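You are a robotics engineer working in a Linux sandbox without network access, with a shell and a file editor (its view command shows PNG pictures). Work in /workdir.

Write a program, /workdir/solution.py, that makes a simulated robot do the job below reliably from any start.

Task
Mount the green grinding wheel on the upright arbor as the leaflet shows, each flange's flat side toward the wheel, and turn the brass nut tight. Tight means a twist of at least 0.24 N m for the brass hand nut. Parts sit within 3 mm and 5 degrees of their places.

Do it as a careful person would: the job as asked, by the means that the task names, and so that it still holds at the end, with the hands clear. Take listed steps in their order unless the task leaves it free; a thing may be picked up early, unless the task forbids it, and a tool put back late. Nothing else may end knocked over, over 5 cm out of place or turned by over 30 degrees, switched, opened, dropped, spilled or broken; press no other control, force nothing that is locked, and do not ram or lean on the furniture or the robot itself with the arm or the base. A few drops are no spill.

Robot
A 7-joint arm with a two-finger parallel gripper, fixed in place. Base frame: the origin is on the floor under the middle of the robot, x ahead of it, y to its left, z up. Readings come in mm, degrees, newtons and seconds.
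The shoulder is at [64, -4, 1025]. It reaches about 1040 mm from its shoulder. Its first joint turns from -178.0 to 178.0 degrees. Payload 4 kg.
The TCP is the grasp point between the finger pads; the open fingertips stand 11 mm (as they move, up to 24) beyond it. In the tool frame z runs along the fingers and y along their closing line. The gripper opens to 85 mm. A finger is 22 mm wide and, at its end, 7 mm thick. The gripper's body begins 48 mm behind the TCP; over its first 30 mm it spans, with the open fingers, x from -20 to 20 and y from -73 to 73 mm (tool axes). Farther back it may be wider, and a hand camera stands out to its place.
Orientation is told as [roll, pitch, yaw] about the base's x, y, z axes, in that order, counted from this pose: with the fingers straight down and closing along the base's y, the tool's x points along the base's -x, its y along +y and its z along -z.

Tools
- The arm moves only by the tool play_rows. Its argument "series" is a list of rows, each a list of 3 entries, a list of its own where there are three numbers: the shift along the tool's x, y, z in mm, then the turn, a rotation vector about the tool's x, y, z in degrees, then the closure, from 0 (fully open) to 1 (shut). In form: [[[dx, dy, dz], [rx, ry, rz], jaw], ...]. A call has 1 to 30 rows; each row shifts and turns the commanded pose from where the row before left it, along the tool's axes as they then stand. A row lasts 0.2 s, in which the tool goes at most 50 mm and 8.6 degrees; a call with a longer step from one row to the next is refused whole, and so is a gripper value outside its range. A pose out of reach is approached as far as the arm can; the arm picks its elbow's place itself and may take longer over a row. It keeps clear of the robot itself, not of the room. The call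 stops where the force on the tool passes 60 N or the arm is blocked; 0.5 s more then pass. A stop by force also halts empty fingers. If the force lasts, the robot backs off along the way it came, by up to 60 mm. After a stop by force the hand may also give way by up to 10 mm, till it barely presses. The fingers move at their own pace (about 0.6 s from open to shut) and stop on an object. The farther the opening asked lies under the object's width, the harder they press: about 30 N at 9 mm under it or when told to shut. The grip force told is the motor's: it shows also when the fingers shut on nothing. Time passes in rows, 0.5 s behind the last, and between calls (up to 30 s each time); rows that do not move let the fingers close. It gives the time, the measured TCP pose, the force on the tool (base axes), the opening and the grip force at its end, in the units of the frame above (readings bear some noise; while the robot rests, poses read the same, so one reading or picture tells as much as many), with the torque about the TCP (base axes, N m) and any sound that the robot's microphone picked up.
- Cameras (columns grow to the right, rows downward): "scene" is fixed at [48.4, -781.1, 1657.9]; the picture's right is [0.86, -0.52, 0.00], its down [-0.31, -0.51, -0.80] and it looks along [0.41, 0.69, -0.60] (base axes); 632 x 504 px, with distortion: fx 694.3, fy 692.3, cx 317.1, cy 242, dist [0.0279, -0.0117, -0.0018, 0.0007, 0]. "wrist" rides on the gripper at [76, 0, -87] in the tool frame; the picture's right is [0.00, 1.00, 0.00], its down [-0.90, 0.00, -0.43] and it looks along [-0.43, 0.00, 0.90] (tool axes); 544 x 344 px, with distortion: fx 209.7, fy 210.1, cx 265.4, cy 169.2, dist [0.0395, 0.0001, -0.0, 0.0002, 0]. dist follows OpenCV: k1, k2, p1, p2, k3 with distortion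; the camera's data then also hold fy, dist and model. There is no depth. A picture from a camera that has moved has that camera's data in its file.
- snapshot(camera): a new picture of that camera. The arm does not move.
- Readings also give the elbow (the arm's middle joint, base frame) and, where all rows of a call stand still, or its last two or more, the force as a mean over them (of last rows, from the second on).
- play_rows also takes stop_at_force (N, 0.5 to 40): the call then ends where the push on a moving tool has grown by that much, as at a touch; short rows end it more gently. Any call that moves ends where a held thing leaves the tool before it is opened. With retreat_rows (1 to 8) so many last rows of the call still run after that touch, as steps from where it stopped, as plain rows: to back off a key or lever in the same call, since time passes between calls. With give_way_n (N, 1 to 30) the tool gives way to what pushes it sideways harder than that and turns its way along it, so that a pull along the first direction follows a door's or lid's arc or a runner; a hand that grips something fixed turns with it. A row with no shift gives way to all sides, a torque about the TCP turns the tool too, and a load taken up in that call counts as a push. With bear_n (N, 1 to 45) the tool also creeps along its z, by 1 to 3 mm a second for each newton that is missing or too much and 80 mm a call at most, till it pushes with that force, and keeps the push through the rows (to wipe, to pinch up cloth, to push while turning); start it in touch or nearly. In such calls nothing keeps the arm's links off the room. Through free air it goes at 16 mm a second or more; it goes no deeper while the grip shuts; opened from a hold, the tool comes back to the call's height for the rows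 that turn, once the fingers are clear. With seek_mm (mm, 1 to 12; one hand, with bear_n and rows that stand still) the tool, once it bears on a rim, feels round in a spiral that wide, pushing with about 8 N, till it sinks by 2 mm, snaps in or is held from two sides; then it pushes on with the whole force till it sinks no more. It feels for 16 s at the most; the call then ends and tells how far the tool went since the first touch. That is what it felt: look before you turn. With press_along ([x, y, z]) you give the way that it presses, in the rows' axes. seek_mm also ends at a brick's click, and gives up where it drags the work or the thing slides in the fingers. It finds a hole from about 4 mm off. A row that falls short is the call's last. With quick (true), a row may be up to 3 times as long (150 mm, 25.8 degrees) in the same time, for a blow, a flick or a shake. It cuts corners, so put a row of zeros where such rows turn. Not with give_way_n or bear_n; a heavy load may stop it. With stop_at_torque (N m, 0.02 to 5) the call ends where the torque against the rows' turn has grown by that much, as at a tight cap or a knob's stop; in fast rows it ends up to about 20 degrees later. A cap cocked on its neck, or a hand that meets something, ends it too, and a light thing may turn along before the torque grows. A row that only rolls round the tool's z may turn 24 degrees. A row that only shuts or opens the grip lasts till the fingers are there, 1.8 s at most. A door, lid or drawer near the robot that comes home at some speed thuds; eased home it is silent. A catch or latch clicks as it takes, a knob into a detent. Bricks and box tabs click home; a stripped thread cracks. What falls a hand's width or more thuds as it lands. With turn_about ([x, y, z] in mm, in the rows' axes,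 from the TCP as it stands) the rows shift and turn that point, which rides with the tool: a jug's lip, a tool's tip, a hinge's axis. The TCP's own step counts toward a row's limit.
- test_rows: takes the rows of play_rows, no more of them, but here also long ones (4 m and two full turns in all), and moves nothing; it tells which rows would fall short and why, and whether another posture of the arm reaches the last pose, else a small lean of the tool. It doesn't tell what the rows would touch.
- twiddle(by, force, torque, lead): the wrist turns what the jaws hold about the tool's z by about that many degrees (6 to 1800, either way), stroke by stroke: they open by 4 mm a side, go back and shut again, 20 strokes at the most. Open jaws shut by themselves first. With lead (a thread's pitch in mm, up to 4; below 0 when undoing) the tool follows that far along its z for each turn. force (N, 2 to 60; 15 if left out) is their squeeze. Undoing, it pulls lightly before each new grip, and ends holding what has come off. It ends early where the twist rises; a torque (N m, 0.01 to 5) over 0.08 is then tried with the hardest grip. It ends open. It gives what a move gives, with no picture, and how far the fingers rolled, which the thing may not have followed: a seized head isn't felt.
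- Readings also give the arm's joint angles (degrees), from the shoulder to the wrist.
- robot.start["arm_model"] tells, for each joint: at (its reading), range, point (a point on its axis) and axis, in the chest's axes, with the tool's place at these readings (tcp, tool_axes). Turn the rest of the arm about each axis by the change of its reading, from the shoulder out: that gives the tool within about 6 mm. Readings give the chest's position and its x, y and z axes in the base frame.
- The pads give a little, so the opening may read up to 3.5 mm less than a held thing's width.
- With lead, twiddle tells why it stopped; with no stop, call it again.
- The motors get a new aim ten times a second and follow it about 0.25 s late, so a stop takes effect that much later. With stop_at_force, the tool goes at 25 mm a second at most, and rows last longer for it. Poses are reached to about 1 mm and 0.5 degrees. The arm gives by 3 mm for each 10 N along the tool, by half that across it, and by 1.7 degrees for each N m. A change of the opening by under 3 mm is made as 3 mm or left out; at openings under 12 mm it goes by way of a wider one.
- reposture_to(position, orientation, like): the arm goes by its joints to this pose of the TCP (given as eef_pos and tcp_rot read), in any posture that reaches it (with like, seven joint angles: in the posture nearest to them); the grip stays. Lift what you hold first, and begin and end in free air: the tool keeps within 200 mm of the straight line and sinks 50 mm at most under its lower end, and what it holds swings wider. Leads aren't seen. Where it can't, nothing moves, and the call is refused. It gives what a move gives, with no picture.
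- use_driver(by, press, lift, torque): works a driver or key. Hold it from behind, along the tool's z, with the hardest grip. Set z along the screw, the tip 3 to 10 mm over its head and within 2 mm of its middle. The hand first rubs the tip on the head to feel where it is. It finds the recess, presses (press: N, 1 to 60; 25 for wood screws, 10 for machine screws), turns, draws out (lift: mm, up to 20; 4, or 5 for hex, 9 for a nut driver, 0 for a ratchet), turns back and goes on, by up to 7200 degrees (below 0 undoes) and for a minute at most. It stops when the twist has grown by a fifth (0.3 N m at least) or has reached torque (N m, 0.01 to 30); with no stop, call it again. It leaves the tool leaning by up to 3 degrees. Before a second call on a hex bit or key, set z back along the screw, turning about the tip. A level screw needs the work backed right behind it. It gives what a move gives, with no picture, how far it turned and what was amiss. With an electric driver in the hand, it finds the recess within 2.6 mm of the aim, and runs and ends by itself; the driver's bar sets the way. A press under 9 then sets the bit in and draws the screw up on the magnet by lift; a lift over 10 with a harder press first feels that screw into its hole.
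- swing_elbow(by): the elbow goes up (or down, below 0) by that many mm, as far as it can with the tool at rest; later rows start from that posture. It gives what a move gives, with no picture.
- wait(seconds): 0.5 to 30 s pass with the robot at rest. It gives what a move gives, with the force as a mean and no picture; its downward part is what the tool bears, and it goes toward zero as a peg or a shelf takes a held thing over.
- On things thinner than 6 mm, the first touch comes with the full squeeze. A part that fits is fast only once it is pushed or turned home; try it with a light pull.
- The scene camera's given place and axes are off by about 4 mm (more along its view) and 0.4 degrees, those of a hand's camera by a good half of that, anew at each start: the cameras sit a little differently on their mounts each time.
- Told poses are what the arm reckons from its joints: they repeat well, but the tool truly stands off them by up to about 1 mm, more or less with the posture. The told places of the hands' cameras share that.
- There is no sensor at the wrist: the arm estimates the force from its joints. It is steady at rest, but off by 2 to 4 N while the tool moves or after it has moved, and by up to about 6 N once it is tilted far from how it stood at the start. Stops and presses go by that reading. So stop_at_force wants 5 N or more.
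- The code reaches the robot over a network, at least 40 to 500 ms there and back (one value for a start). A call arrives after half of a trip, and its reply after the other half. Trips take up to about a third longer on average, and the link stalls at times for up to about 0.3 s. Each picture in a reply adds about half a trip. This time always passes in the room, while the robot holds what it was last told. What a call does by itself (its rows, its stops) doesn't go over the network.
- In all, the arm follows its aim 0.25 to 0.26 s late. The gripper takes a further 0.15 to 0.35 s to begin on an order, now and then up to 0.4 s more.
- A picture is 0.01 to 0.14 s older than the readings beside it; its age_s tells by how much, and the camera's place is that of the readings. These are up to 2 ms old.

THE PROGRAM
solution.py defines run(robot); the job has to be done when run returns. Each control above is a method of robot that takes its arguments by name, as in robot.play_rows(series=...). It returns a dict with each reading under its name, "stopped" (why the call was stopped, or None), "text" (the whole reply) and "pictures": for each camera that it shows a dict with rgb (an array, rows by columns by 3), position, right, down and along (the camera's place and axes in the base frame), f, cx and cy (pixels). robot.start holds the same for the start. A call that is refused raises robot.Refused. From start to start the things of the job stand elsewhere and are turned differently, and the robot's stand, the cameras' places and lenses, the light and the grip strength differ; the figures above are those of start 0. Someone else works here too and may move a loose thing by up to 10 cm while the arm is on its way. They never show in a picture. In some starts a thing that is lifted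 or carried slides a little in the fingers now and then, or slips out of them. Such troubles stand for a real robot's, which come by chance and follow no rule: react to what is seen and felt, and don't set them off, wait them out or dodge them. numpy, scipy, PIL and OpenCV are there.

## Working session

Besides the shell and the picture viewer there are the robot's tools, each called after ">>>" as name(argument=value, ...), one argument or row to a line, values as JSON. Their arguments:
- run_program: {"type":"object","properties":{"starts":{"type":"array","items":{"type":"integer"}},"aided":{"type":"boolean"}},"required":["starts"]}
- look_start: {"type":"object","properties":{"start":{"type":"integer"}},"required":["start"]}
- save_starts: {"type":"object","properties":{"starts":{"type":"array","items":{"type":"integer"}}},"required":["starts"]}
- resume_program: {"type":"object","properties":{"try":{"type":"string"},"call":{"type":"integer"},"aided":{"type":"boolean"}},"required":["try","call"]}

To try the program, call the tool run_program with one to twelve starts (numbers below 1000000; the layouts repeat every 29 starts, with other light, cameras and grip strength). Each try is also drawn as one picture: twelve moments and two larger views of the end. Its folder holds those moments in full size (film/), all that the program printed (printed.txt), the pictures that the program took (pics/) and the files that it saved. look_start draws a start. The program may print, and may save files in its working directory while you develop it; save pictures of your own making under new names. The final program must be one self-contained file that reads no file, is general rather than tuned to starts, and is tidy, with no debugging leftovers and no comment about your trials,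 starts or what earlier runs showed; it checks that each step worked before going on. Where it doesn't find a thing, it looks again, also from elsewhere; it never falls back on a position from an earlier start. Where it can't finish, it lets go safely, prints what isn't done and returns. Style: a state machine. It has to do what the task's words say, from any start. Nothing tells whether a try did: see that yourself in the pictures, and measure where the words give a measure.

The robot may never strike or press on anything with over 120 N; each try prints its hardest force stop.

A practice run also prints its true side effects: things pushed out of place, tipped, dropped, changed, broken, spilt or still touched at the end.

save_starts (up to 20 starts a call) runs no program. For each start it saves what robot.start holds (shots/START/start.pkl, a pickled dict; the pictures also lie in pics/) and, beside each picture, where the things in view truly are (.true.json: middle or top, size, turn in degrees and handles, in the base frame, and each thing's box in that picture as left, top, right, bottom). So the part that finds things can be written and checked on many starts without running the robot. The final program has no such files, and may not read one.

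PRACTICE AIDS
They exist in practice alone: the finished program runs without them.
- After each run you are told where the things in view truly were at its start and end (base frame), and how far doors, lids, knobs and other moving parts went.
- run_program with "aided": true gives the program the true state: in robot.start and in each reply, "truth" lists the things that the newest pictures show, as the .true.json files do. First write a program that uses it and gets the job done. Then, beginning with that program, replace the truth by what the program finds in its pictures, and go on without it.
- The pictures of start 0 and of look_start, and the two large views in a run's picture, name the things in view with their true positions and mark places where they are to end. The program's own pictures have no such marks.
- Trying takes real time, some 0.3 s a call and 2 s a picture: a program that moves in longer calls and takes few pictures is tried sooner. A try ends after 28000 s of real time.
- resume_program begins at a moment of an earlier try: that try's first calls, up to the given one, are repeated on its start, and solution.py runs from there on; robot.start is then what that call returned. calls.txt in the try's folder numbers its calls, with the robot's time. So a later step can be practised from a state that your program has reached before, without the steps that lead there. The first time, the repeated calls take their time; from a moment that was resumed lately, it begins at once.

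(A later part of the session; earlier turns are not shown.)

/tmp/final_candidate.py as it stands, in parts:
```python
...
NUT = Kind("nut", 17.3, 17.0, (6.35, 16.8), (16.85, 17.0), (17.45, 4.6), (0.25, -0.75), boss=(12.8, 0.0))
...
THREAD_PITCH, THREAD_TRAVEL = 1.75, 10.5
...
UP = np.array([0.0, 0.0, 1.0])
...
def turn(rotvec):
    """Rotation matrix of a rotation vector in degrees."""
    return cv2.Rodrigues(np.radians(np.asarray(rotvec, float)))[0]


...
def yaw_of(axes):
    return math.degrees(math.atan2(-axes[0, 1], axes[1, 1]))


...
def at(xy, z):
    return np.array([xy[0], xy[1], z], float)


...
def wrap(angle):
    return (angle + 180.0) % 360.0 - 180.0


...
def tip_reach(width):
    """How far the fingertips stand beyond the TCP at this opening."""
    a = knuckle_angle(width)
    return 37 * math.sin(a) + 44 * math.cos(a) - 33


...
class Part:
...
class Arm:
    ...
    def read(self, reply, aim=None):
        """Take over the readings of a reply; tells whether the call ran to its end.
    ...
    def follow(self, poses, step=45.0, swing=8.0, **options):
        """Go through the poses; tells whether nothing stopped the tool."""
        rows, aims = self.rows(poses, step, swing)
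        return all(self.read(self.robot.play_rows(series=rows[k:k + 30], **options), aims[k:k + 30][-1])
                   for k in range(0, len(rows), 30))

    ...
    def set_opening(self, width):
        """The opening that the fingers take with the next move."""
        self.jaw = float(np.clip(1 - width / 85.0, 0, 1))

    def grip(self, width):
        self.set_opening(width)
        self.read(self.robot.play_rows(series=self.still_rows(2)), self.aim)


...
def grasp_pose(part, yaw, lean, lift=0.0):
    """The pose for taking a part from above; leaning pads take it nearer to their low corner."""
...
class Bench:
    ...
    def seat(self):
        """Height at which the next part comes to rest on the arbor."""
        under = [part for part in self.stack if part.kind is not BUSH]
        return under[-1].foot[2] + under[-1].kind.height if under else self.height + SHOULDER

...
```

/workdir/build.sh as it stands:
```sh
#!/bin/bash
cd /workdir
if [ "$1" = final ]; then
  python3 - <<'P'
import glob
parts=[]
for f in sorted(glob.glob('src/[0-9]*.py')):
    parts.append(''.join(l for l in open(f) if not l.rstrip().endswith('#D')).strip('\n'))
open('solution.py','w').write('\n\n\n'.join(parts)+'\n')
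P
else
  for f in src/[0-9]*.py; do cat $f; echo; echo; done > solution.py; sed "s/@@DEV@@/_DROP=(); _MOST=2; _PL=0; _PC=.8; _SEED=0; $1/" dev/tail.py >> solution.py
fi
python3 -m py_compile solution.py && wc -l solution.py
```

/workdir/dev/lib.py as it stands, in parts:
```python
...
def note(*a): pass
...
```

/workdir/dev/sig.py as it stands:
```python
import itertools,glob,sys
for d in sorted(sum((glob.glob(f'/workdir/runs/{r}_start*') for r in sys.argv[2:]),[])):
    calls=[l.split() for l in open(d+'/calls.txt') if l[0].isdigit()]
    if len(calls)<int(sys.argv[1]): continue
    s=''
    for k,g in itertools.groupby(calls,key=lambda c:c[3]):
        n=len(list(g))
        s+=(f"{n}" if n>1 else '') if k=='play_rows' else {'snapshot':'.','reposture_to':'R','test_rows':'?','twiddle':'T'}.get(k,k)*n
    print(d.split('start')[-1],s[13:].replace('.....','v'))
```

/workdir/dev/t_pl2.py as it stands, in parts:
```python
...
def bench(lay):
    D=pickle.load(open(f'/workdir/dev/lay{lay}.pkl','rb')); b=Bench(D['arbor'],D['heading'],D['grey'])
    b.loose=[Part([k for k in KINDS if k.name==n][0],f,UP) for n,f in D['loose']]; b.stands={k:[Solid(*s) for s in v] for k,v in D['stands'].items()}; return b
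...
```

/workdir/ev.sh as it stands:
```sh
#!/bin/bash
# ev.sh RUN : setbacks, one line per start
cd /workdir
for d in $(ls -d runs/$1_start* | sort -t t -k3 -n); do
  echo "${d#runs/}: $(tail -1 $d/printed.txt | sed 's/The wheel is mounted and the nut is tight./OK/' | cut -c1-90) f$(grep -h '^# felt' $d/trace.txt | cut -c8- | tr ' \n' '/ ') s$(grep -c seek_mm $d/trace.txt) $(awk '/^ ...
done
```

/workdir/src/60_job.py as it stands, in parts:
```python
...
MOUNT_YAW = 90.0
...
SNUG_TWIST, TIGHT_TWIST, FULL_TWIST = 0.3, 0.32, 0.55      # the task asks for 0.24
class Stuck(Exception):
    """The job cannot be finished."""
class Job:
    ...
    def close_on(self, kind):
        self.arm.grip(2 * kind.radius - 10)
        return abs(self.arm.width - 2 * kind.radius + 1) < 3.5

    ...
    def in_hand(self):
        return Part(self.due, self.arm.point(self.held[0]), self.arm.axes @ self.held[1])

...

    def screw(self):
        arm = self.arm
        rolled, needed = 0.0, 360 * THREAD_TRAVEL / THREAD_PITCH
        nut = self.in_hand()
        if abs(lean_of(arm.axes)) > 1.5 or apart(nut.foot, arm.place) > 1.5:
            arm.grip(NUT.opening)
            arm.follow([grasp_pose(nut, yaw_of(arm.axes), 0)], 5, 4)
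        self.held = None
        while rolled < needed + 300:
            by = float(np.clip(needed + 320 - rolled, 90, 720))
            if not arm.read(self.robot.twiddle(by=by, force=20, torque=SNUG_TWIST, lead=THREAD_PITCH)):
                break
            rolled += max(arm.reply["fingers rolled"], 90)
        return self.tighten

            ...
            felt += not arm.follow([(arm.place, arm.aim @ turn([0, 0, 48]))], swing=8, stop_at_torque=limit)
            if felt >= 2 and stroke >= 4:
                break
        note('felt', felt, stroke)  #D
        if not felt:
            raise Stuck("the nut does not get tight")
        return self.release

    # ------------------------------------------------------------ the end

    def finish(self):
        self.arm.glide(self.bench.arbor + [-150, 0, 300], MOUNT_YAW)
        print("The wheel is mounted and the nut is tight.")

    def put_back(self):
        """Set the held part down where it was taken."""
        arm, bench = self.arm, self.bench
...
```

>>> run_program(
  starts=[1001,1002,1003,1004,1005,1006,1007,1008,1009,1010,1011,1012],
)

```text
start 1001: the program ran to its end; ended at 608 s after 203 calls; force stops 0; side effects: none; picture: runs/038_start1001/film.png
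truly, at the start (base frame, mm): wheel flange middle [525.0, 327.0, 746.0], turned -113.0 degrees; paper blotter middle [443.0, 95.0, 758.0], turned -86.0 degrees; reducing bush middle [432.0, -75.0, 749.0], turned -22.0 degrees; green grinding wheel middle [558.0, -137.0, 780.0], turned -116.0 degrees; paper blotter middle [449.0, 5.0, 758.0], turned -86.0 degrees; wheel flange middle [508.0, 197.0, 747.0], turned -124.0 degrees; brass hand nut middle [677.0, 75.0, 748.0], turned 5.0 degrees; blotter rest middle [446.0, 50.0, 751.0], turned -86.0 degrees
truly, at the end (base frame, mm): paper blotter middle [584.0, 30.0, 824.0], turned -95.0 degrees; green grinding wheel middle [585.0, 31.0, 814.0], turned -106.0 degrees; wheel flange middle [585.0, 30.0, 831.0], turned -136.0 degrees; brass hand nut middle [585.0, 30.0, 846.0], turned 85.0 degrees; blotter rest middle [446.0, 50.0, 751.0], turned -86.0 degrees; round wooden prop middle [558.0, -137.0, 755.0], turned -116.0 degrees
The wheel is mounted and the nut is tight.

start 1002: the program ran to its end; ended at 567 s after 194 calls; force stops 0; side effects: none; picture: runs/038_start1002/film.png
truly, at the start (base frame, mm): wheel flange middle [594.0, 448.0, 746.0], turned -77.0 degrees; paper blotter middle [524.0, 325.0, 758.0], turned -84.0 degrees; reducing bush middle [546.0, -68.0, 749.0], turned 126.0 degrees; green grinding wheel middle [567.0, 29.0, 780.0], turned -88.0 degrees; paper blotter middle [533.0, 235.0, 758.0], turned -84.0 degrees; wheel flange middle [680.0, 318.0, 747.0], turned -130.0 degrees; brass hand nut middle [470.0, 113.0, 748.0], turned -3.0 degrees; round wooden prop middle [567.0, 29.0, 755.0], turned -88.0 degrees; orange scrap tray middle [620.0,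 -175.0, 755.0], turned 0.0 degrees; clamp plate middle [525.0, -325.0, 744.0], turned -90.0 degrees
truly, at the end (base frame, mm): paper blotter middle [685.0, 180.0, 824.0], turned -89.0 degrees; green grinding wheel middle [685.0, 180.0, 814.0], turned -74.0 degrees; wheel flange middle [685.0, 180.0, 831.0], turned -143.0 degrees; brass hand nut middle [685.0, 180.0, 846.0], turned -28.0 degrees; blotter rest middle [528.0, 280.0, 751.0], turned -84.0 degrees; round wooden prop middle [567.0, 29.0, 755.0], turned -88.0 degrees; arbor leaflet middle [857.0, 200.0, 873.0], turned -96.0 degrees
The wheel is mounted and the nut is tight.

start 1003: the program ran to its end; ended at 659 s after 192 calls; force stops 0; side effects: none; picture: runs/038_start1003/film.png
truly, at the start (base frame, mm): wheel flange middle [684.0, 270.0, 746.0], turned -107.0 degrees; paper blotter middle [550.0, 76.0, 758.0], turned -85.0 degrees; reducing bush middle [488.0, -166.0, 749.0], turned 108.0 degrees; green grinding wheel middle [598.0, -122.0, 780.0], turned -90.0 degrees; paper blotter middle [557.0, -13.0, 758.0], turned -85.0 degrees; wheel flange middle [550.0, 242.0, 747.0], turned 4.0 degrees; brass hand nut middle [670.0, -29.0, 748.0], turned 25.0 degrees; clamp plate middle [525.0, -425.0, 744.0], turned -90.0 degrees; orange scrap tray middle [620.0, -275.0, 755.0], turned 0.0 degrees; round wooden prop middle [598.0, -122.0, 755.0], turned -90.0 degrees
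truly, at the end (base frame, mm): paper blotter middle [685.0, 80.0, 824.0], turned -88.0 degrees; green grinding wheel middle [685.0, 79.0, 814.0], turned -89.0 degrees; wheel flange middle [685.0, 80.0, 831.0], turned -8.0 degrees; brass hand nut middle [685.0, 80.0, 846.0], turned 15.0 degrees; blotter rest middle [554.0, 32.0, 751.0], turned -85.0 degrees; round wooden prop middle [598.0, -122.0, 755.0], turned -90.0 degrees; arbor leaflet middle [884.0, -18.0, 873.0], turned -83.0 degrees
The wheel is mounted and the nut is tight.

start 1004: the program ran to its end; ended at 647 s after 219 calls; force stops 0; side effects: none; picture: runs/038_start1004/film.png
truly, at the start (base frame, mm): wheel flange middle [520.0, 454.0, 746.0], turned -77.0 degrees; paper blotter middle [607.0, 324.0, 758.0], turned -103.0 degrees; reducing bush middle [610.0, 146.0, 749.0], turned 159.0 degrees; green grinding wheel middle [596.0, 2.0, 780.0], turned -95.0 degrees; paper blotter middle [586.0, 236.0, 758.0], turned -103.0 degrees; wheel flange middle [676.0, 435.0, 747.0], turned -130.0 degrees; brass hand nut middle [694.0, 74.0, 748.0], turned 169.0 degrees
truly, at the end (base frame, mm): paper blotter middle [685.0, 231.0, 824.0], turned -90.0 degrees; green grinding wheel middle [685.0, 231.0, 814.0], turned 15.0 degrees; wheel flange middle [685.0, 229.0, 831.0], turned 138.0 degrees; brass hand nut middle [685.0, 230.0, 846.0], turned 153.0 degrees; blotter rest middle [596.0, 280.0, 751.0], turned -103.0 degrees; round wooden prop middle [596.0, 1.0, 755.0], turned -95.0 degrees; arbor leaflet middle [912.0, 220.0, 873.0], turned -89.0 degrees
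The wheel is mounted and the nut is tight.

start 1005: the program ran to its end; ended at 596 s after 193 calls; force stops 0; side effects: none; picture: runs/038_start1005/film.png
truly, at the start (base frame, mm): wheel flange middle [610.0, 353.0, 746.0], turned -108.0 degrees; paper blotter middle [624.0, 210.0, 758.0], turned -88.0 degrees; reducing bush middle [618.0, -113.0, 749.0], turned -78.0 degrees; green grinding wheel middle [655.0, -20.0, 780.0], turned -97.0 degrees; paper blotter middle [627.0, 120.0, 758.0], turned -88.0 degrees; wheel flange middle [712.0, 260.0, 747.0], turned 153.0 degrees; brass hand nut middle [507.0, 130.0, 748.0], turned -19.0 degrees; round wooden prop middle [655.0, -20.0, 755.0], turned -97.0 degrees; blotter rest middle [626.0, 165.0, 751.0], turned -88.0 degrees
truly, at the end (base frame, mm): paper blotter middle [735.0, 130.0, 824.0], turned -95.0 degrees; green grinding wheel middle [735.0, 130.0, 814.0], turned -98.0 degrees; wheel flange middle [735.0, 130.0, 831.0], turned 145.0 degrees; brass hand nut middle [735.0, 130.0, 846.0], turned -44.0 degrees; blotter rest middle [626.0, 165.0, 751.0], turned -88.0 degrees; round wooden prop middle [655.0, -20.0, 755.0], turned -97.0 degrees; arbor leaflet middle [974.0, 89.0, 873.0], turned -82.0 degrees
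The wheel is mounted and the nut is tight.

start 1006: the program ran to its end; ended at 617 s after 217 calls; force stops 0; side effects: none; picture: runs/038_start1006/film.png
truly, at the start (base frame, mm): wheel flange middle [694.0, 349.0, 746.0], turned -77.0 degrees; paper blotter middle [577.0, 300.0, 758.0], turned -106.0 degrees; reducing bush middle [567.0, -25.0, 749.0], turned -116.0 degrees; green grinding wheel middle [688.0, -61.0, 780.0], turned -115.0 degrees; paper blotter middle [551.0, 214.0, 758.0], turned -106.0 degrees; wheel flange middle [745.0, 271.0, 747.0], turned 74.0 degrees; brass hand nut middle [508.0, -132.0, 748.0], turned 96.0 degrees
truly, at the end (base frame, mm): paper blotter middle [685.0, 130.0, 824.0], turned -91.0 degrees; green grinding wheel middle [686.0, 130.0, 814.0], turned -102.0 degrees; wheel flange middle [685.0, 130.0, 831.0], turned 168.0 degrees; brass hand nut middle [685.0, 130.0, 846.0], turned 108.0 degrees; blotter rest middle [564.0, 257.0, 751.0], turned -106.0 degrees; round wooden prop middle [688.0, -61.0, 755.0], turned -114.0 degrees
The wheel is mounted and the nut is tight.

start 1007: the program ran to its end; ended at 584 s after 195 calls; force stops 0; side effects: none; picture: runs/038_start1007/film.png
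truly, at the start (base frame, mm): wheel flange middle [635.0, 480.0, 746.0], turned -101.0 degrees; paper blotter middle [496.0, 323.0, 758.0], turned -94.0 degrees; reducing bush middle [611.0, -17.0, 749.0], turned 97.0 degrees; green grinding wheel middle [544.0, 7.0, 780.0], turned -83.0 degrees; paper blotter middle [490.0, 233.0, 758.0], turned -94.0 degrees; wheel flange middle [598.0, 329.0, 747.0], turned 70.0 degrees; brass hand nut middle [646.0, 103.0, 748.0], turned 36.0 degrees; round wooden prop middle [544.0, 7.0, 755.0], turned -83.0 degrees
truly, at the end (base frame, mm): paper blotter middle [635.0, 230.0, 824.0], turned -94.0 degrees; green grinding wheel middle [636.0, 230.0, 814.0], turned -68.0 degrees; wheel flange middle [635.0, 230.0, 831.0], turned -148.0 degrees; brass hand nut middle [635.0, 230.0, 846.0], turned 18.0 degrees; blotter rest middle [492.0, 278.0, 751.0], turned -94.0 degrees; round wooden prop middle [544.0, 7.0, 755.0], turned -83.0 degrees; arbor leaflet middle [873.0, 297.0, 873.0], turned -70.0 degrees
The wheel is mounted and the nut is tight.

start 1008: the program ran to its end; ended at 552 s after 197 calls; force stops 0; side effects: none; picture: runs/038_start1008/film.png
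truly, at the start (base frame, mm): wheel flange middle [591.0, 435.0, 746.0], turned -100.0 degrees; paper blotter middle [457.0, 237.0, 758.0], turned -88.0 degrees; reducing bush middle [583.0, 289.0, 749.0], turned -126.0 degrees; green grinding wheel middle [543.0, 17.0, 780.0], turned -65.0 degrees; paper blotter middle [460.0, 147.0, 758.0], turned -88.0 degrees; wheel flange middle [611.0, 359.0, 747.0], turned -159.0 degrees; brass hand nut middle [526.0, 377.0, 748.0], turned 8.0 degrees; blotter rest middle [459.0, 192.0, 751.0], turned -88.0 degrees
truly, at the end (base frame, mm): paper blotter middle [635.0, 180.0, 824.0], turned -90.0 degrees; green grinding wheel middle [636.0, 180.0, 814.0], turned -65.0 degrees; wheel flange middle [635.0, 180.0, 831.0], turned -179.0 degrees; brass hand nut middle [635.0, 180.0, 846.0], turned -38.0 degrees; blotter rest middle [459.0, 192.0, 751.0], turned -88.0 degrees; round wooden prop middle [543.0, 17.0, 755.0], turned -64.0 degrees; arbor leaflet middle [813.0, 196.0, 873.0], turned -79.0 degrees
The wheel is mounted and the nut is tight.

start 1009: the program ran to its end; ended at 603 s after 213 calls; force stops 0; side effects: none; picture: runs/038_start1009/film.png
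truly, at the start (base frame, mm): wheel flange middle [584.0, 250.0, 746.0], turned -94.0 degrees; paper blotter middle [538.0, 10.0, 758.0], turned -97.0 degrees; reducing bush middle [620.0, -68.0, 749.0], turned -162.0 degrees; green grinding wheel middle [680.0, -175.0, 780.0], turned -106.0 degrees; paper blotter middle [527.0, -79.0, 758.0], turned -97.0 degrees; wheel flange middle [748.0, 170.0, 747.0], turned 74.0 degrees; brass hand nut middle [541.0, -206.0, 748.0], turned 171.0 degrees; blotter rest middle [533.0, -34.0, 751.0], turned -97.0 degrees; round wooden prop middle [680.0, -175.0, 755.0], turned -106.0 degrees
truly, at the end (base frame, mm): paper blotter middle [685.0, 30.0, 824.0], turned -92.0 degrees; green grinding wheel middle [685.0, 29.0, 814.0], turned -97.0 degrees; wheel flange middle [685.0, 30.0, 831.0], turned 179.0 degrees; brass hand nut middle [685.0, 30.0, 846.0], turned -173.0 degrees; blotter rest middle [533.0, -34.0, 751.0], turned -97.0 degrees; arbor leaflet middle [947.0, -33.0, 873.0], turned -91.0 degrees; round wooden prop middle [680.0, -175.0, 755.0], turned -106.0 degrees
Stopped: the nut does not get tight. Not mounted: nut. The nut is not tight.

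start 1010: the program ran to its end; ended at 592 s after 198 calls; force stops 0; side effects: none; picture: runs/038_start1010/film.png
truly, at the start (base frame, mm): wheel flange middle [536.0, 342.0, 746.0], turned -124.0 degrees; paper blotter middle [491.0, 196.0, 758.0], turned -97.0 degrees; reducing bush middle [678.0, 87.0, 749.0], turned -24.0 degrees; green grinding wheel middle [445.0, -74.0, 780.0], turned -97.0 degrees; paper blotter middle [481.0, 107.0, 758.0], turned -97.0 degrees; wheel flange middle [434.0, 334.0, 747.0], turned -169.0 degrees; brass hand nut middle [680.0, -64.0, 748.0], turned -44.0 degrees; orange scrap tray middle [520.0, -275.0, 755.0], turned 0.0 degrees; round wooden prop middle [445.0, -74.0, 755.0], turned -97.0 degrees; clamp plate middle [425.0, -425.0, 744.0], turned -90.0 degrees; cracked bag bracket middle [640.0, -475.0, 765.0], turned -90.0 degrees; bag rest leaflet middle [809.0, -465.0, 873.0], turned -90.0 degrees
truly, at the end (base frame, mm): paper blotter middle [585.0, 80.0, 824.0], turned -91.0 degrees; green grinding wheel middle [585.0, 81.0, 814.0], turned -97.0 degrees; wheel flange middle [585.0, 79.0, 831.0], turned 164.0 degrees; brass hand nut middle [585.0, 80.0, 846.0], turned 13.0 degrees; blotter rest middle [486.0, 151.0, 751.0], turned -97.0 degrees; round wooden prop middle [446.0, -73.0, 755.0], turned -97.0 degrees; arbor leaflet middle [818.0, 181.0, 873.0], turned -90.0 degrees
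The wheel is mounted and the nut is tight.

start 1011: the program ran to its end; ended at 686 s after 227 calls; force stops 0; side effects: none; picture: runs/038_start1011/film.png
truly, at the start (base frame, mm): wheel flange middle [500.0, 277.0, 746.0], turned -72.0 degrees; paper blotter middle [463.0, 97.0, 758.0], turned -97.0 degrees; reducing bush middle [651.0, 147.0, 749.0], turned -141.0 degrees; green grinding wheel middle [566.0, -181.0, 780.0], turned -56.0 degrees; paper blotter middle [452.0, 8.0, 758.0], turned -97.0 degrees; wheel flange middle [665.0, 230.0, 747.0], turned -78.0 degrees; brass hand nut middle [618.0, -59.0, 748.0], turned 42.0 degrees; round wooden prop middle [566.0, -181.0, 755.0], turned -56.0 degrees; blotter rest middle [457.0, 53.0, 751.0], turned -97.0 degrees
truly, at the end (base frame, mm): paper blotter middle [635.0, 30.0, 824.0], turned -89.0 degrees; green grinding wheel middle [636.0, 30.0, 814.0], turned -53.0 degrees; wheel flange middle [635.0, 30.0, 831.0], turned 34.0 degrees; brass hand nut middle [635.0, 30.0, 846.0], turned -150.0 degrees; blotter rest middle [457.0, 53.0, 751.0], turned -97.0 degrees; round wooden prop middle [566.0, -181.0, 755.0], turned -56.0 degrees
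The wheel is mounted and the nut is tight.

start 1012: the program ran to its end; ended at 590 s after 198 calls; force stops 0; side effects: none; picture: runs/038_start1012/film.png
truly, at the start (base frame, mm): 
truly, at the end (base frame, mm): paper blotter middle [585.0, 129.0, 824.0], turned 90.0 degrees; green grinding wheel middle [586.0, 130.0, 814.0], turned -61.0 degrees; wheel flange middle [585.0, 129.0, 831.0], turned 81.0 degrees; brass hand nut middle [585.0, 130.0, 846.0], turned -171.0 degrees; blotter rest middle [438.0, 141.0, 751.0], turned -65.0 degrees; round wooden prop middle [582.0, -34.0, 755.0], turned -65.0 degrees; arbor leaflet middle [815.0, 86.0, 873.0], turned -99.0 degrees
The wheel is mounted and the nut is tight.
```

```bash
cd /workdir; python3 dev/sig.py 203 038; grep -n twiddle runs/038_start1009/calls.txt; tail -3 runs/038_start1009/calls.txt; cat > solution.py <<'P'
import numpy as np
def run(robot):
    def rows(n, deg, jaw): return [[[0,0,0],[0,0,deg],jaw]]*n
    def nut():
        r = robot.snapshot(camera='wrist')
        return [(t.get('yaw')) for t in r['truth'] if 'nut' in t['name']][:1]
    def show(tag, r): print(tag, 'Tz', r['ft_torque'][2], 'w', r['grip_width'], 'g', r['grip_force'], nut())
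    o = 1 - 46.6/85
    P = robot.play_rows
    print(robot.start['stopped'], robot.start['tcp_rot'], nut())
    P(series=rows(2, 0, o)); show('shut', P(series=rows(2, 0, 1)))
    for k in range(6):
        show('off 10', P(series=rows(2, -5, 1)))
    for k in range(18):
        show('on 4', P(series=rows(1, 4, 1)))
    P(series=rows(2, 0, o))
P
```

```text
1001 2..5.8...8.8...5.8.R?..4..8R...8.8...5.8.2..6.7TTTT27.
1004 2..2v..5.8.2..15.8...5.8.R?..5..8R...8.8...5.8...5.5TTTT23.
1006 2..5.8...8.8...5.8.R?..4..8R...6.8.2..6.8...5v....5.5TTTT23.
1009 2..5.8...8.8...5.8.R?..4..8R...6.8.2..6.8...5.5TTTT42
1011 2..5.8...8.8...5.8.R?..4..9R...10.8.2..6.8...2v..5.5TTTT35.
168:168 393.2 s twiddle
169:169 453.9 s twiddle
170:170 515.4 s twiddle
171:171 527.6 s twiddle
211 599.9 s play_rows
212 601.5 s play_rows
213 603.3 s play_rows
```

>>> resume_program(
  try="038_start1009",
  call=211,
  aided=true,
)

```text
start 1009: the program ran to its end; ended at 626 s after 53 calls; force stops 0; side effects: none; picture: runs/039_start1009/film.png
truly, at the start (base frame, mm): wheel flange middle [584.0, 250.0, 746.0], turned -94.0 degrees; paper blotter middle [538.0, 10.0, 758.0], turned -97.0 degrees; reducing bush middle [620.0, -68.0, 749.0], turned -162.0 degrees; green grinding wheel middle [680.0, -175.0, 780.0], turned -106.0 degrees; paper blotter middle [527.0, -79.0, 758.0], turned -97.0 degrees; wheel flange middle [748.0, 170.0, 747.0], turned 74.0 degrees; brass hand nut middle [541.0, -206.0, 748.0], turned 171.0 degrees; blotter rest middle [533.0, -34.0, 751.0], turned -97.0 degrees; round wooden prop middle [680.0, -175.0, 755.0], turned -106.0 degrees
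truly, at the end (base frame, mm): paper blotter middle [685.0, 30.0, 824.0], turned -92.0 degrees; green grinding wheel middle [685.0, 29.0, 814.0], turned -97.0 degrees; wheel flange middle [685.0, 30.0, 831.0], turned 179.0 degrees; brass hand nut middle [685.0, 30.0, 846.0], turned -173.0 degrees; blotter rest middle [533.0, -34.0, 751.0], turned -97.0 degrees; round wooden prop middle [680.0, -175.0, 755.0], turned -106.0 degrees; arbor leaflet middle [947.0, -33.0, 873.0], turned -91.0 degrees; orange scrap tray middle [620.0, -325.0, 755.0], turned 0.0 degrees
None [-0.1, 0.1, -158.1] [-173.0]
shut Tz 0.2 w 0.0 g 34.5 [-173.0]
off 10 Tz 0.17 w 0.0 g 34.4 [-173.0]
off 10 Tz 0.05 w 0.0 g 34.7 [-173.0]
off 10 Tz 0.04 w 0.0 g 33.8 [-173.0]
off 10 Tz 0.12 w 0.0 g 34.7 [-173.0]
off 10 Tz -0.03 w 0.0 g 34.6 [-173.0]
off 10 Tz -0.05 w 0.0 g 34.5 [-173.0]
on 4 Tz -0.04 w 0.0 g 34.2 [-173.0]
on 4 Tz 0.17 w 0.0 g 34.4 [-173.0]
on 4 Tz 0.0 w 0.0 g 34.6 [-173.0]
on 4 Tz -0.04 w 0.0 g 34.5 [-173.0]
on 4 Tz 0.01 w 0.0 g 34.0 [-173.0]
on 4 Tz 0.09 w 0.0 g 34.5 [-173.0]
on 4 Tz 0.06 w 0.0 g 34.4 [-173.0]
on 4 Tz -0.02 w 0.0 g 34.4 [-173.0]
on 4 Tz 0.05 w 0.0 g 34.3 [-173.0]
on 4 Tz -0.02 w 0.0 g 34.7 [-173.0]
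on 4 Tz -0.04 w 0.0 g 34.6 [-173.0]
on 4 Tz -0.04 w 0.0 g 34.4 [-173.0]
on 4 Tz -0.02 w 0.0 g 34.7 [-173.0]
on 4 Tz 0.09 w 0.0 g 34.8 [-173.0]
on 4 Tz 0.16 w 0.0 g 34.6 [-173.0]
on 4 Tz 0.08 w 0.0 g 34.2 [-173.0]
on 4 Tz 0.05 w 0.0 g 34.8 [-173.0]
on 4 Tz 0.03 w 0.0 g 34.7 [-173.0]
```

```bash
cd /workdir; sed -n '165,182p' runs/038_start1009/calls.txt | tr '\n' ';' | sed 's/ s play_rows//g'; cat > solution.py <<'P'
def run(robot):
    s = robot.start
    print({k: v for k, v in s.items() if k in ('eef_pos', 'tcp_rot', 'force', 'grip_width', 'stopped', 'fingers rolled', 'strokes', 'heard')})
P
```

```text
165 329.7;166 330.5;167 331.8;168 393.2 s twiddle;169 453.9 s twiddle;170 515.4 s twiddle;171 527.6 s twiddle;172 529.0;173 531.6;174 533.5;175 535.3;176 536.9;177 539.0;178 540.6;179 542.5;180 544.1;181 546.2;182 547.6;
```

>>> resume_program(
  try="038_start1009",
  call=171,
)

```text
start 1009: the program ran to its end; ended at 528 s after 0 calls; force stops 0; side effects: none; picture: runs/040_start1009/film.png
truly, at the start (base frame, mm): wheel flange middle [584.0, 250.0, 746.0], turned -94.0 degrees; paper blotter middle [538.0, 10.0, 758.0], turned -97.0 degrees; reducing bush middle [620.0, -68.0, 749.0], turned -162.0 degrees; green grinding wheel middle [680.0, -175.0, 780.0], turned -106.0 degrees; paper blotter middle [527.0, -79.0, 758.0], turned -97.0 degrees; wheel flange middle [748.0, 170.0, 747.0], turned 74.0 degrees; brass hand nut middle [541.0, -206.0, 748.0], turned 171.0 degrees; blotter rest middle [533.0, -34.0, 751.0], turned -97.0 degrees; round wooden prop middle [680.0, -175.0, 755.0], turned -106.0 degrees
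truly, at the end (base frame, mm): paper blotter middle [685.0, 30.0, 824.0], turned -92.0 degrees; green grinding wheel middle [685.0, 29.0, 814.0], turned -97.0 degrees; wheel flange middle [685.0, 30.0, 831.0], turned 179.0 degrees; brass hand nut middle [685.0, 30.0, 846.0], turned -173.0 degrees; blotter rest middle [533.0, -34.0, 751.0], turned -97.0 degrees; round wooden prop middle [680.0, -175.0, 755.0], turned -106.0 degrees; arbor leaflet middle [947.0, -33.0, 873.0], turned -91.0 degrees; orange scrap tray middle [620.0, -325.0, 755.0], turned 0.0 degrees
{'stopped': 'the twist at the wrist rose to the torque asked for', 'eef_pos': [684.3, 29.5, 874.7], 'tcp_rot': [-1.5, -0.4, 82.4], 'force': [-0.4, 0.0, -1.1], 'grip_width': 51.2, 'fingers rolled': 1.0, 'strokes': 2}
```

```bash
cd /workdir; python3 - <<'P'
import glob,re,numpy as np
Z=[]
for f in glob.glob('runs/0[23]*_start*/trace.txt'):
    t=open(f).read()
    if '# STATE tighten' not in t or 'DROP' in t: continue
    a=t.split('# STATE screw'); pre=a[-2] ; seg=a[-1].split('# STATE release')[0]
    z=lambda s:[float(x) for x in re.findall(r' p\[[-\d.]+, [-\d.]+, ([\d.]+)\]',s)]
    tw=z('\n'.join(l for l in seg.split('\n') if ' twiddle ' in l))
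    Z.append([z(pre)[-1],tw[0],tw[-1],z(seg)[-1]])
Z=np.array(Z); print(len(Z)); print(np.percentile(Z,[0,10,50,90,100],axis=0).round(1))
f='src/60_job.py'; s=open(f).read()
a=s.index('    def screw(self):'); b=s.index('    # ------------------------------------------------------------ the end')
s=s[:a]+'''    def go_round_nut(self, yaw, travel_left=0.0):
        """Bring the open fingers to their place on the nut, from which strokes make them creep away."""
        arm = self.arm
        nut = Part(NUT, at(self.part.foot, self.bench.seat() + travel_left), UP)
        now, yaw = (MOUNT_YAW + wrap(angle - MOUNT_YAW) for angle in (yaw_of(arm.axes), yaw))
        arm.grip(NUT.opening)
        arm.follow([grasp_pose(nut, (now + yaw) / 2, 0), grasp_pose(nut, yaw, 0)])

    def screw(self):
        arm = self.arm
        self.part, self.held = self.in_hand(), None
        yaw, rolled, needed = yaw_of(arm.axes), 0.0, 360 * THREAD_TRAVEL / THREAD_PITCH
        while rolled < needed + 300:
            self.go_round_nut(yaw, THREAD_TRAVEL * max(1 - rolled / needed, 0))
            by = float(np.clip(needed + 320 - rolled, 90, 720))
            if not arm.read(self.robot.twiddle(by=by, force=20, torque=SNUG_TWIST, lead=THREAD_PITCH)):
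                break
            rolled += max(arm.reply["fingers rolled"], 90)
        return self.tighten

    def tighten(self):
        """Hard strokes until the nut has withstood well over the twist that is asked for."""
        arm = self.arm
        felt = 0
        for stroke in range(10):
            self.go_round_nut(MOUNT_YAW + 70 + 10 * stroke)
            if not self.close_on(NUT):
                continue
            arm.set_opening(0)
            limit = TIGHT_TWIST if stroke % 2 else FULL_TWIST
            felt += not arm.follow([(arm.place, arm.aim @ turn([0, 0, 48]))], swing=8, stop_at_torque=limit)
            if felt >= 2 and stroke >= 4:
                break
        note('felt', felt, stroke)  #D
        if not felt:
            raise Stuck("the nut does not get tight")
        return self.release

'''+s[b:]
open(f,'w').write(s)
P
./build.sh; cd dev; python3 -c "
from lib import *
print(grasp_pose(Part(NUT,np.array([0,0,741+50+13+.8+20+.8+13]),UP),90,0)[0], tip_reach(34.6), tip_reach(46.6))"
```

```text
51
[[874.4 867.9 862.7 861.7]
 [875.7 872.  866.2 866.4]
 [877.  873.9 867.9 868.5]
 [878.2 875.1 870.3 871.1]
 [882.6 876.2 871.8 872.6]]
1754 solution.py
[  0.     0.   866.41] 23.307112102699207 21.7298557601899
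```

>>> run_program(
  starts=[1009,51,18,215,1011],
  aided=true,
)

```text
start 1009: the program ran to its end; ended at 640 s after 223 calls; force stops 0; side effects: none; picture: runs/041_start1009/film.png
truly, at the start (base frame, mm): wheel flange middle [584.0, 250.0, 746.0], turned -94.0 degrees; paper blotter middle [538.0, 10.0, 758.0], turned -97.0 degrees; reducing bush middle [620.0, -68.0, 749.0], turned -162.0 degrees; green grinding wheel middle [680.0, -175.0, 780.0], turned -106.0 degrees; paper blotter middle [527.0, -79.0, 758.0], turned -97.0 degrees; wheel flange middle [748.0, 170.0, 747.0], turned 74.0 degrees; brass hand nut middle [541.0, -206.0, 748.0], turned 171.0 degrees; blotter rest middle [533.0, -34.0, 751.0], turned -97.0 degrees; round wooden prop middle [680.0, -175.0, 755.0], turned -106.0 degrees
truly, at the end (base frame, mm): paper blotter middle [685.0, 29.0, 824.0], turned -93.0 degrees; green grinding wheel middle [685.0, 29.0, 814.0], turned -96.0 degrees; wheel flange middle [685.0, 30.0, 831.0], turned 172.0 degrees; brass hand nut middle [685.0, 30.0, 846.0], turned -178.0 degrees; blotter rest middle [533.0, -34.0, 751.0], turned -97.0 degrees; round wooden prop middle [680.0, -175.0, 755.0], turned -106.0 degrees
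The wheel is mounted and the nut is tight.

start 51: the program ran to its end; ended at 588 s after 220 calls; force stops 0; side effects: none; picture: runs/041_start51/film.png
truly, at the start (base frame, mm): wheel flange middle [591.0, 435.0, 746.0], turned -100.0 degrees; paper blotter middle [457.0, 237.0, 758.0], turned -88.0 degrees; reducing bush middle [583.0, 289.0, 749.0], turned -126.0 degrees; green grinding wheel middle [543.0, 16.0, 780.0], turned -65.0 degrees; paper blotter middle [460.0, 147.0, 758.0], turned -88.0 degrees; wheel flange middle [612.0, 358.0, 747.0], turned -159.0 degrees; brass hand nut middle [526.0, 377.0, 748.0], turned 8.0 degrees
truly, at the end (base frame, mm): paper blotter middle [635.0, 179.0, 824.0], turned -90.0 degrees; green grinding wheel middle [635.0, 181.0, 814.0], turned -65.0 degrees; wheel flange middle [635.0, 180.0, 831.0], turned -179.0 degrees; brass hand nut middle [635.0, 180.0, 846.0], turned -37.0 degrees; blotter rest middle [459.0, 192.0, 751.0], turned -88.0 degrees; round wooden prop middle [543.0, 17.0, 755.0], turned -64.0 degrees; arbor leaflet middle [813.0, 196.0, 873.0], turned -79.0 degrees
The wheel is mounted and the nut is tight.

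start 18: the program ran to its end; ended at 689 s after 230 calls; force stops 0; side effects: none; picture: runs/041_start18/film.png
truly, at the start (base frame, mm): wheel flange middle [520.0, 454.0, 746.0], turned -77.0 degrees; paper blotter middle [607.0, 324.0, 758.0], turned -103.0 degrees; reducing bush middle [610.0, 146.0, 749.0], turned 159.0 degrees; green grinding wheel middle [596.0, 2.0, 780.0], turned -95.0 degrees; paper blotter middle [586.0, 236.0, 758.0], turned -103.0 degrees; wheel flange middle [676.0, 435.0, 747.0], turned -130.0 degrees; brass hand nut middle [694.0, 74.0, 748.0], turned 169.0 degrees; blotter rest middle [596.0, 280.0, 751.0], turned -103.0 degrees
truly, at the end (base frame, mm): paper blotter middle [685.0, 229.0, 824.0], turned -90.0 degrees; green grinding wheel middle [684.0, 230.0, 814.0], turned 12.0 degrees; wheel flange middle [685.0, 229.0, 831.0], turned 141.0 degrees; brass hand nut middle [685.0, 230.0, 846.0], turned 157.0 degrees; blotter rest middle [596.0, 280.0, 751.0], turned -103.0 degrees; round wooden prop middle [596.0, 1.0, 755.0], turned -95.0 degrees; arbor leaflet middle [912.0, 220.0, 873.0], turned -89.0 degrees
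The wheel is mounted and the nut is tight.

start 215: the program ran to its end; ended at 640 s after 216 calls; force stops 0; side effects: none; picture: runs/041_start215/film.png
truly, at the start (base frame, mm): wheel flange middle [618.0, 363.0, 746.0], turned -103.0 degrees; paper blotter middle [575.0, 198.0, 758.0], turned -105.0 degrees; reducing bush middle [687.0, -33.0, 749.0], turned 60.0 degrees; green grinding wheel middle [577.0, -20.0, 780.0], turned -78.0 degrees; paper blotter middle [552.0, 111.0, 758.0], turned -105.0 degrees; wheel flange middle [661.0, 282.0, 747.0], turned -108.0 degrees; brass hand nut middle [780.0, 24.0, 748.0], turned -66.0 degrees; round wooden prop middle [577.0, -20.0, 755.0], turned -78.0 degrees; blotter rest middle [563.0, 154.0, 751.0], turned -105.0 degrees
truly, at the end (base frame, mm): paper blotter middle [735.0, 129.0, 824.0], turned -88.0 degrees; green grinding wheel middle [736.0, 130.0, 814.0], turned -84.0 degrees; wheel flange middle [735.0, 130.0, 831.0], turned -119.0 degrees; brass hand nut middle [735.0, 130.0, 846.0], turned -62.0 degrees; blotter rest middle [563.0, 154.0, 751.0], turned -105.0 degrees; round wooden prop middle [577.0, -20.0, 755.0], turned -78.0 degrees
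The wheel is mounted and the nut is tight.

start 1011: the program ran to its end; ended at 633 s after 208 calls; force stops 0; side effects: none; picture: runs/041_start1011/film.png
truly, at the start (base frame, mm): wheel flange middle [500.0, 277.0, 746.0], turned -72.0 degrees; paper blotter middle [463.0, 97.0, 758.0], turned -97.0 degrees; reducing bush middle [651.0, 147.0, 749.0], turned -141.0 degrees; green grinding wheel middle [566.0, -181.0, 780.0], turned -56.0 degrees; paper blotter middle [452.0, 8.0, 758.0], turned -97.0 degrees; wheel flange middle [665.0, 230.0, 747.0], turned -78.0 degrees; brass hand nut middle [618.0, -59.0, 748.0], turned 42.0 degrees; round wooden prop middle [566.0, -181.0, 755.0], turned -56.0 degrees; blotter rest middle [457.0, 53.0, 751.0], turned -97.0 degrees
truly, at the end (base frame, mm): paper blotter middle [635.0, 30.0, 824.0], turned -90.0 degrees; green grinding wheel middle [636.0, 30.0, 814.0], turned -53.0 degrees; wheel flange middle [635.0, 30.0, 831.0], turned 34.0 degrees; brass hand nut middle [635.0, 30.0, 846.0], turned 34.0 degrees; blotter rest middle [457.0, 53.0, 751.0], turned -97.0 degrees; round wooden prop middle [566.0, -181.0, 755.0], turned -56.0 degrees
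The wheel is mounted and the nut is tight.
```

```bash
cd /workdir; r=$(ls runs | tail -1 | cut -c1-3); ./ev.sh $r; for f in runs/${r}_start*/trace.txt; do echo $(dirname $f) $(sed -n '/STATE screw/,/STATE release/p' $f | grep " twiddle \|stop_at_torque" | sed -E 's/.* (twiddle|play_rows) .* p\[[-0-9.]+, [-0-9.]+, ([0-9.]+)\].* g([0-9.]+) J(.*)/\1 \2 \3 \4/' | awk '{printf "%s%s%s ", substr($1,1,1), $2, (index($0,"stopped")?"!":"")} END{print "g" $3}'); done
```

```text
041_start18: OK f1/9  s0 
041_start51: OK f2/4  s0 
041_start215: OK f3/4  s0 [153 nut has been moved]
041_start1009: OK f4/4  s0 [33 lower flange has slipped][37 lower flange is not on the arbor]
041_start1011: OK f2/5  s0 
runs/041_start1009 t876.5 t872.2 t868.4 t866.8! p867.3! p867.2! p867.5! p867.3 p866.8! g37.0
runs/041_start1011 t872.9 t870.3 t865.2 t865.9! p866.5 p866.0! p866.9 p865.6 p866.3 p865.9! g19.1
runs/041_start18 t872.8 t869.6 t864.8 t865.2 p865.3 p864.9! p864.7 p866.0 p865.0 p864.8 p865.5 p865.0 p864.3 p864.8 g16.6
runs/041_start215 t873.7 t868.8 t866.5 t866.3! p866.0! p866.4! p866.0 p866.1! p865.6 g27.9
runs/041_start51 t874.6 t871.1 t868.6 t866.7! p866.9 p866.3! p866.1 p867.5! p866.8 g19.5
```

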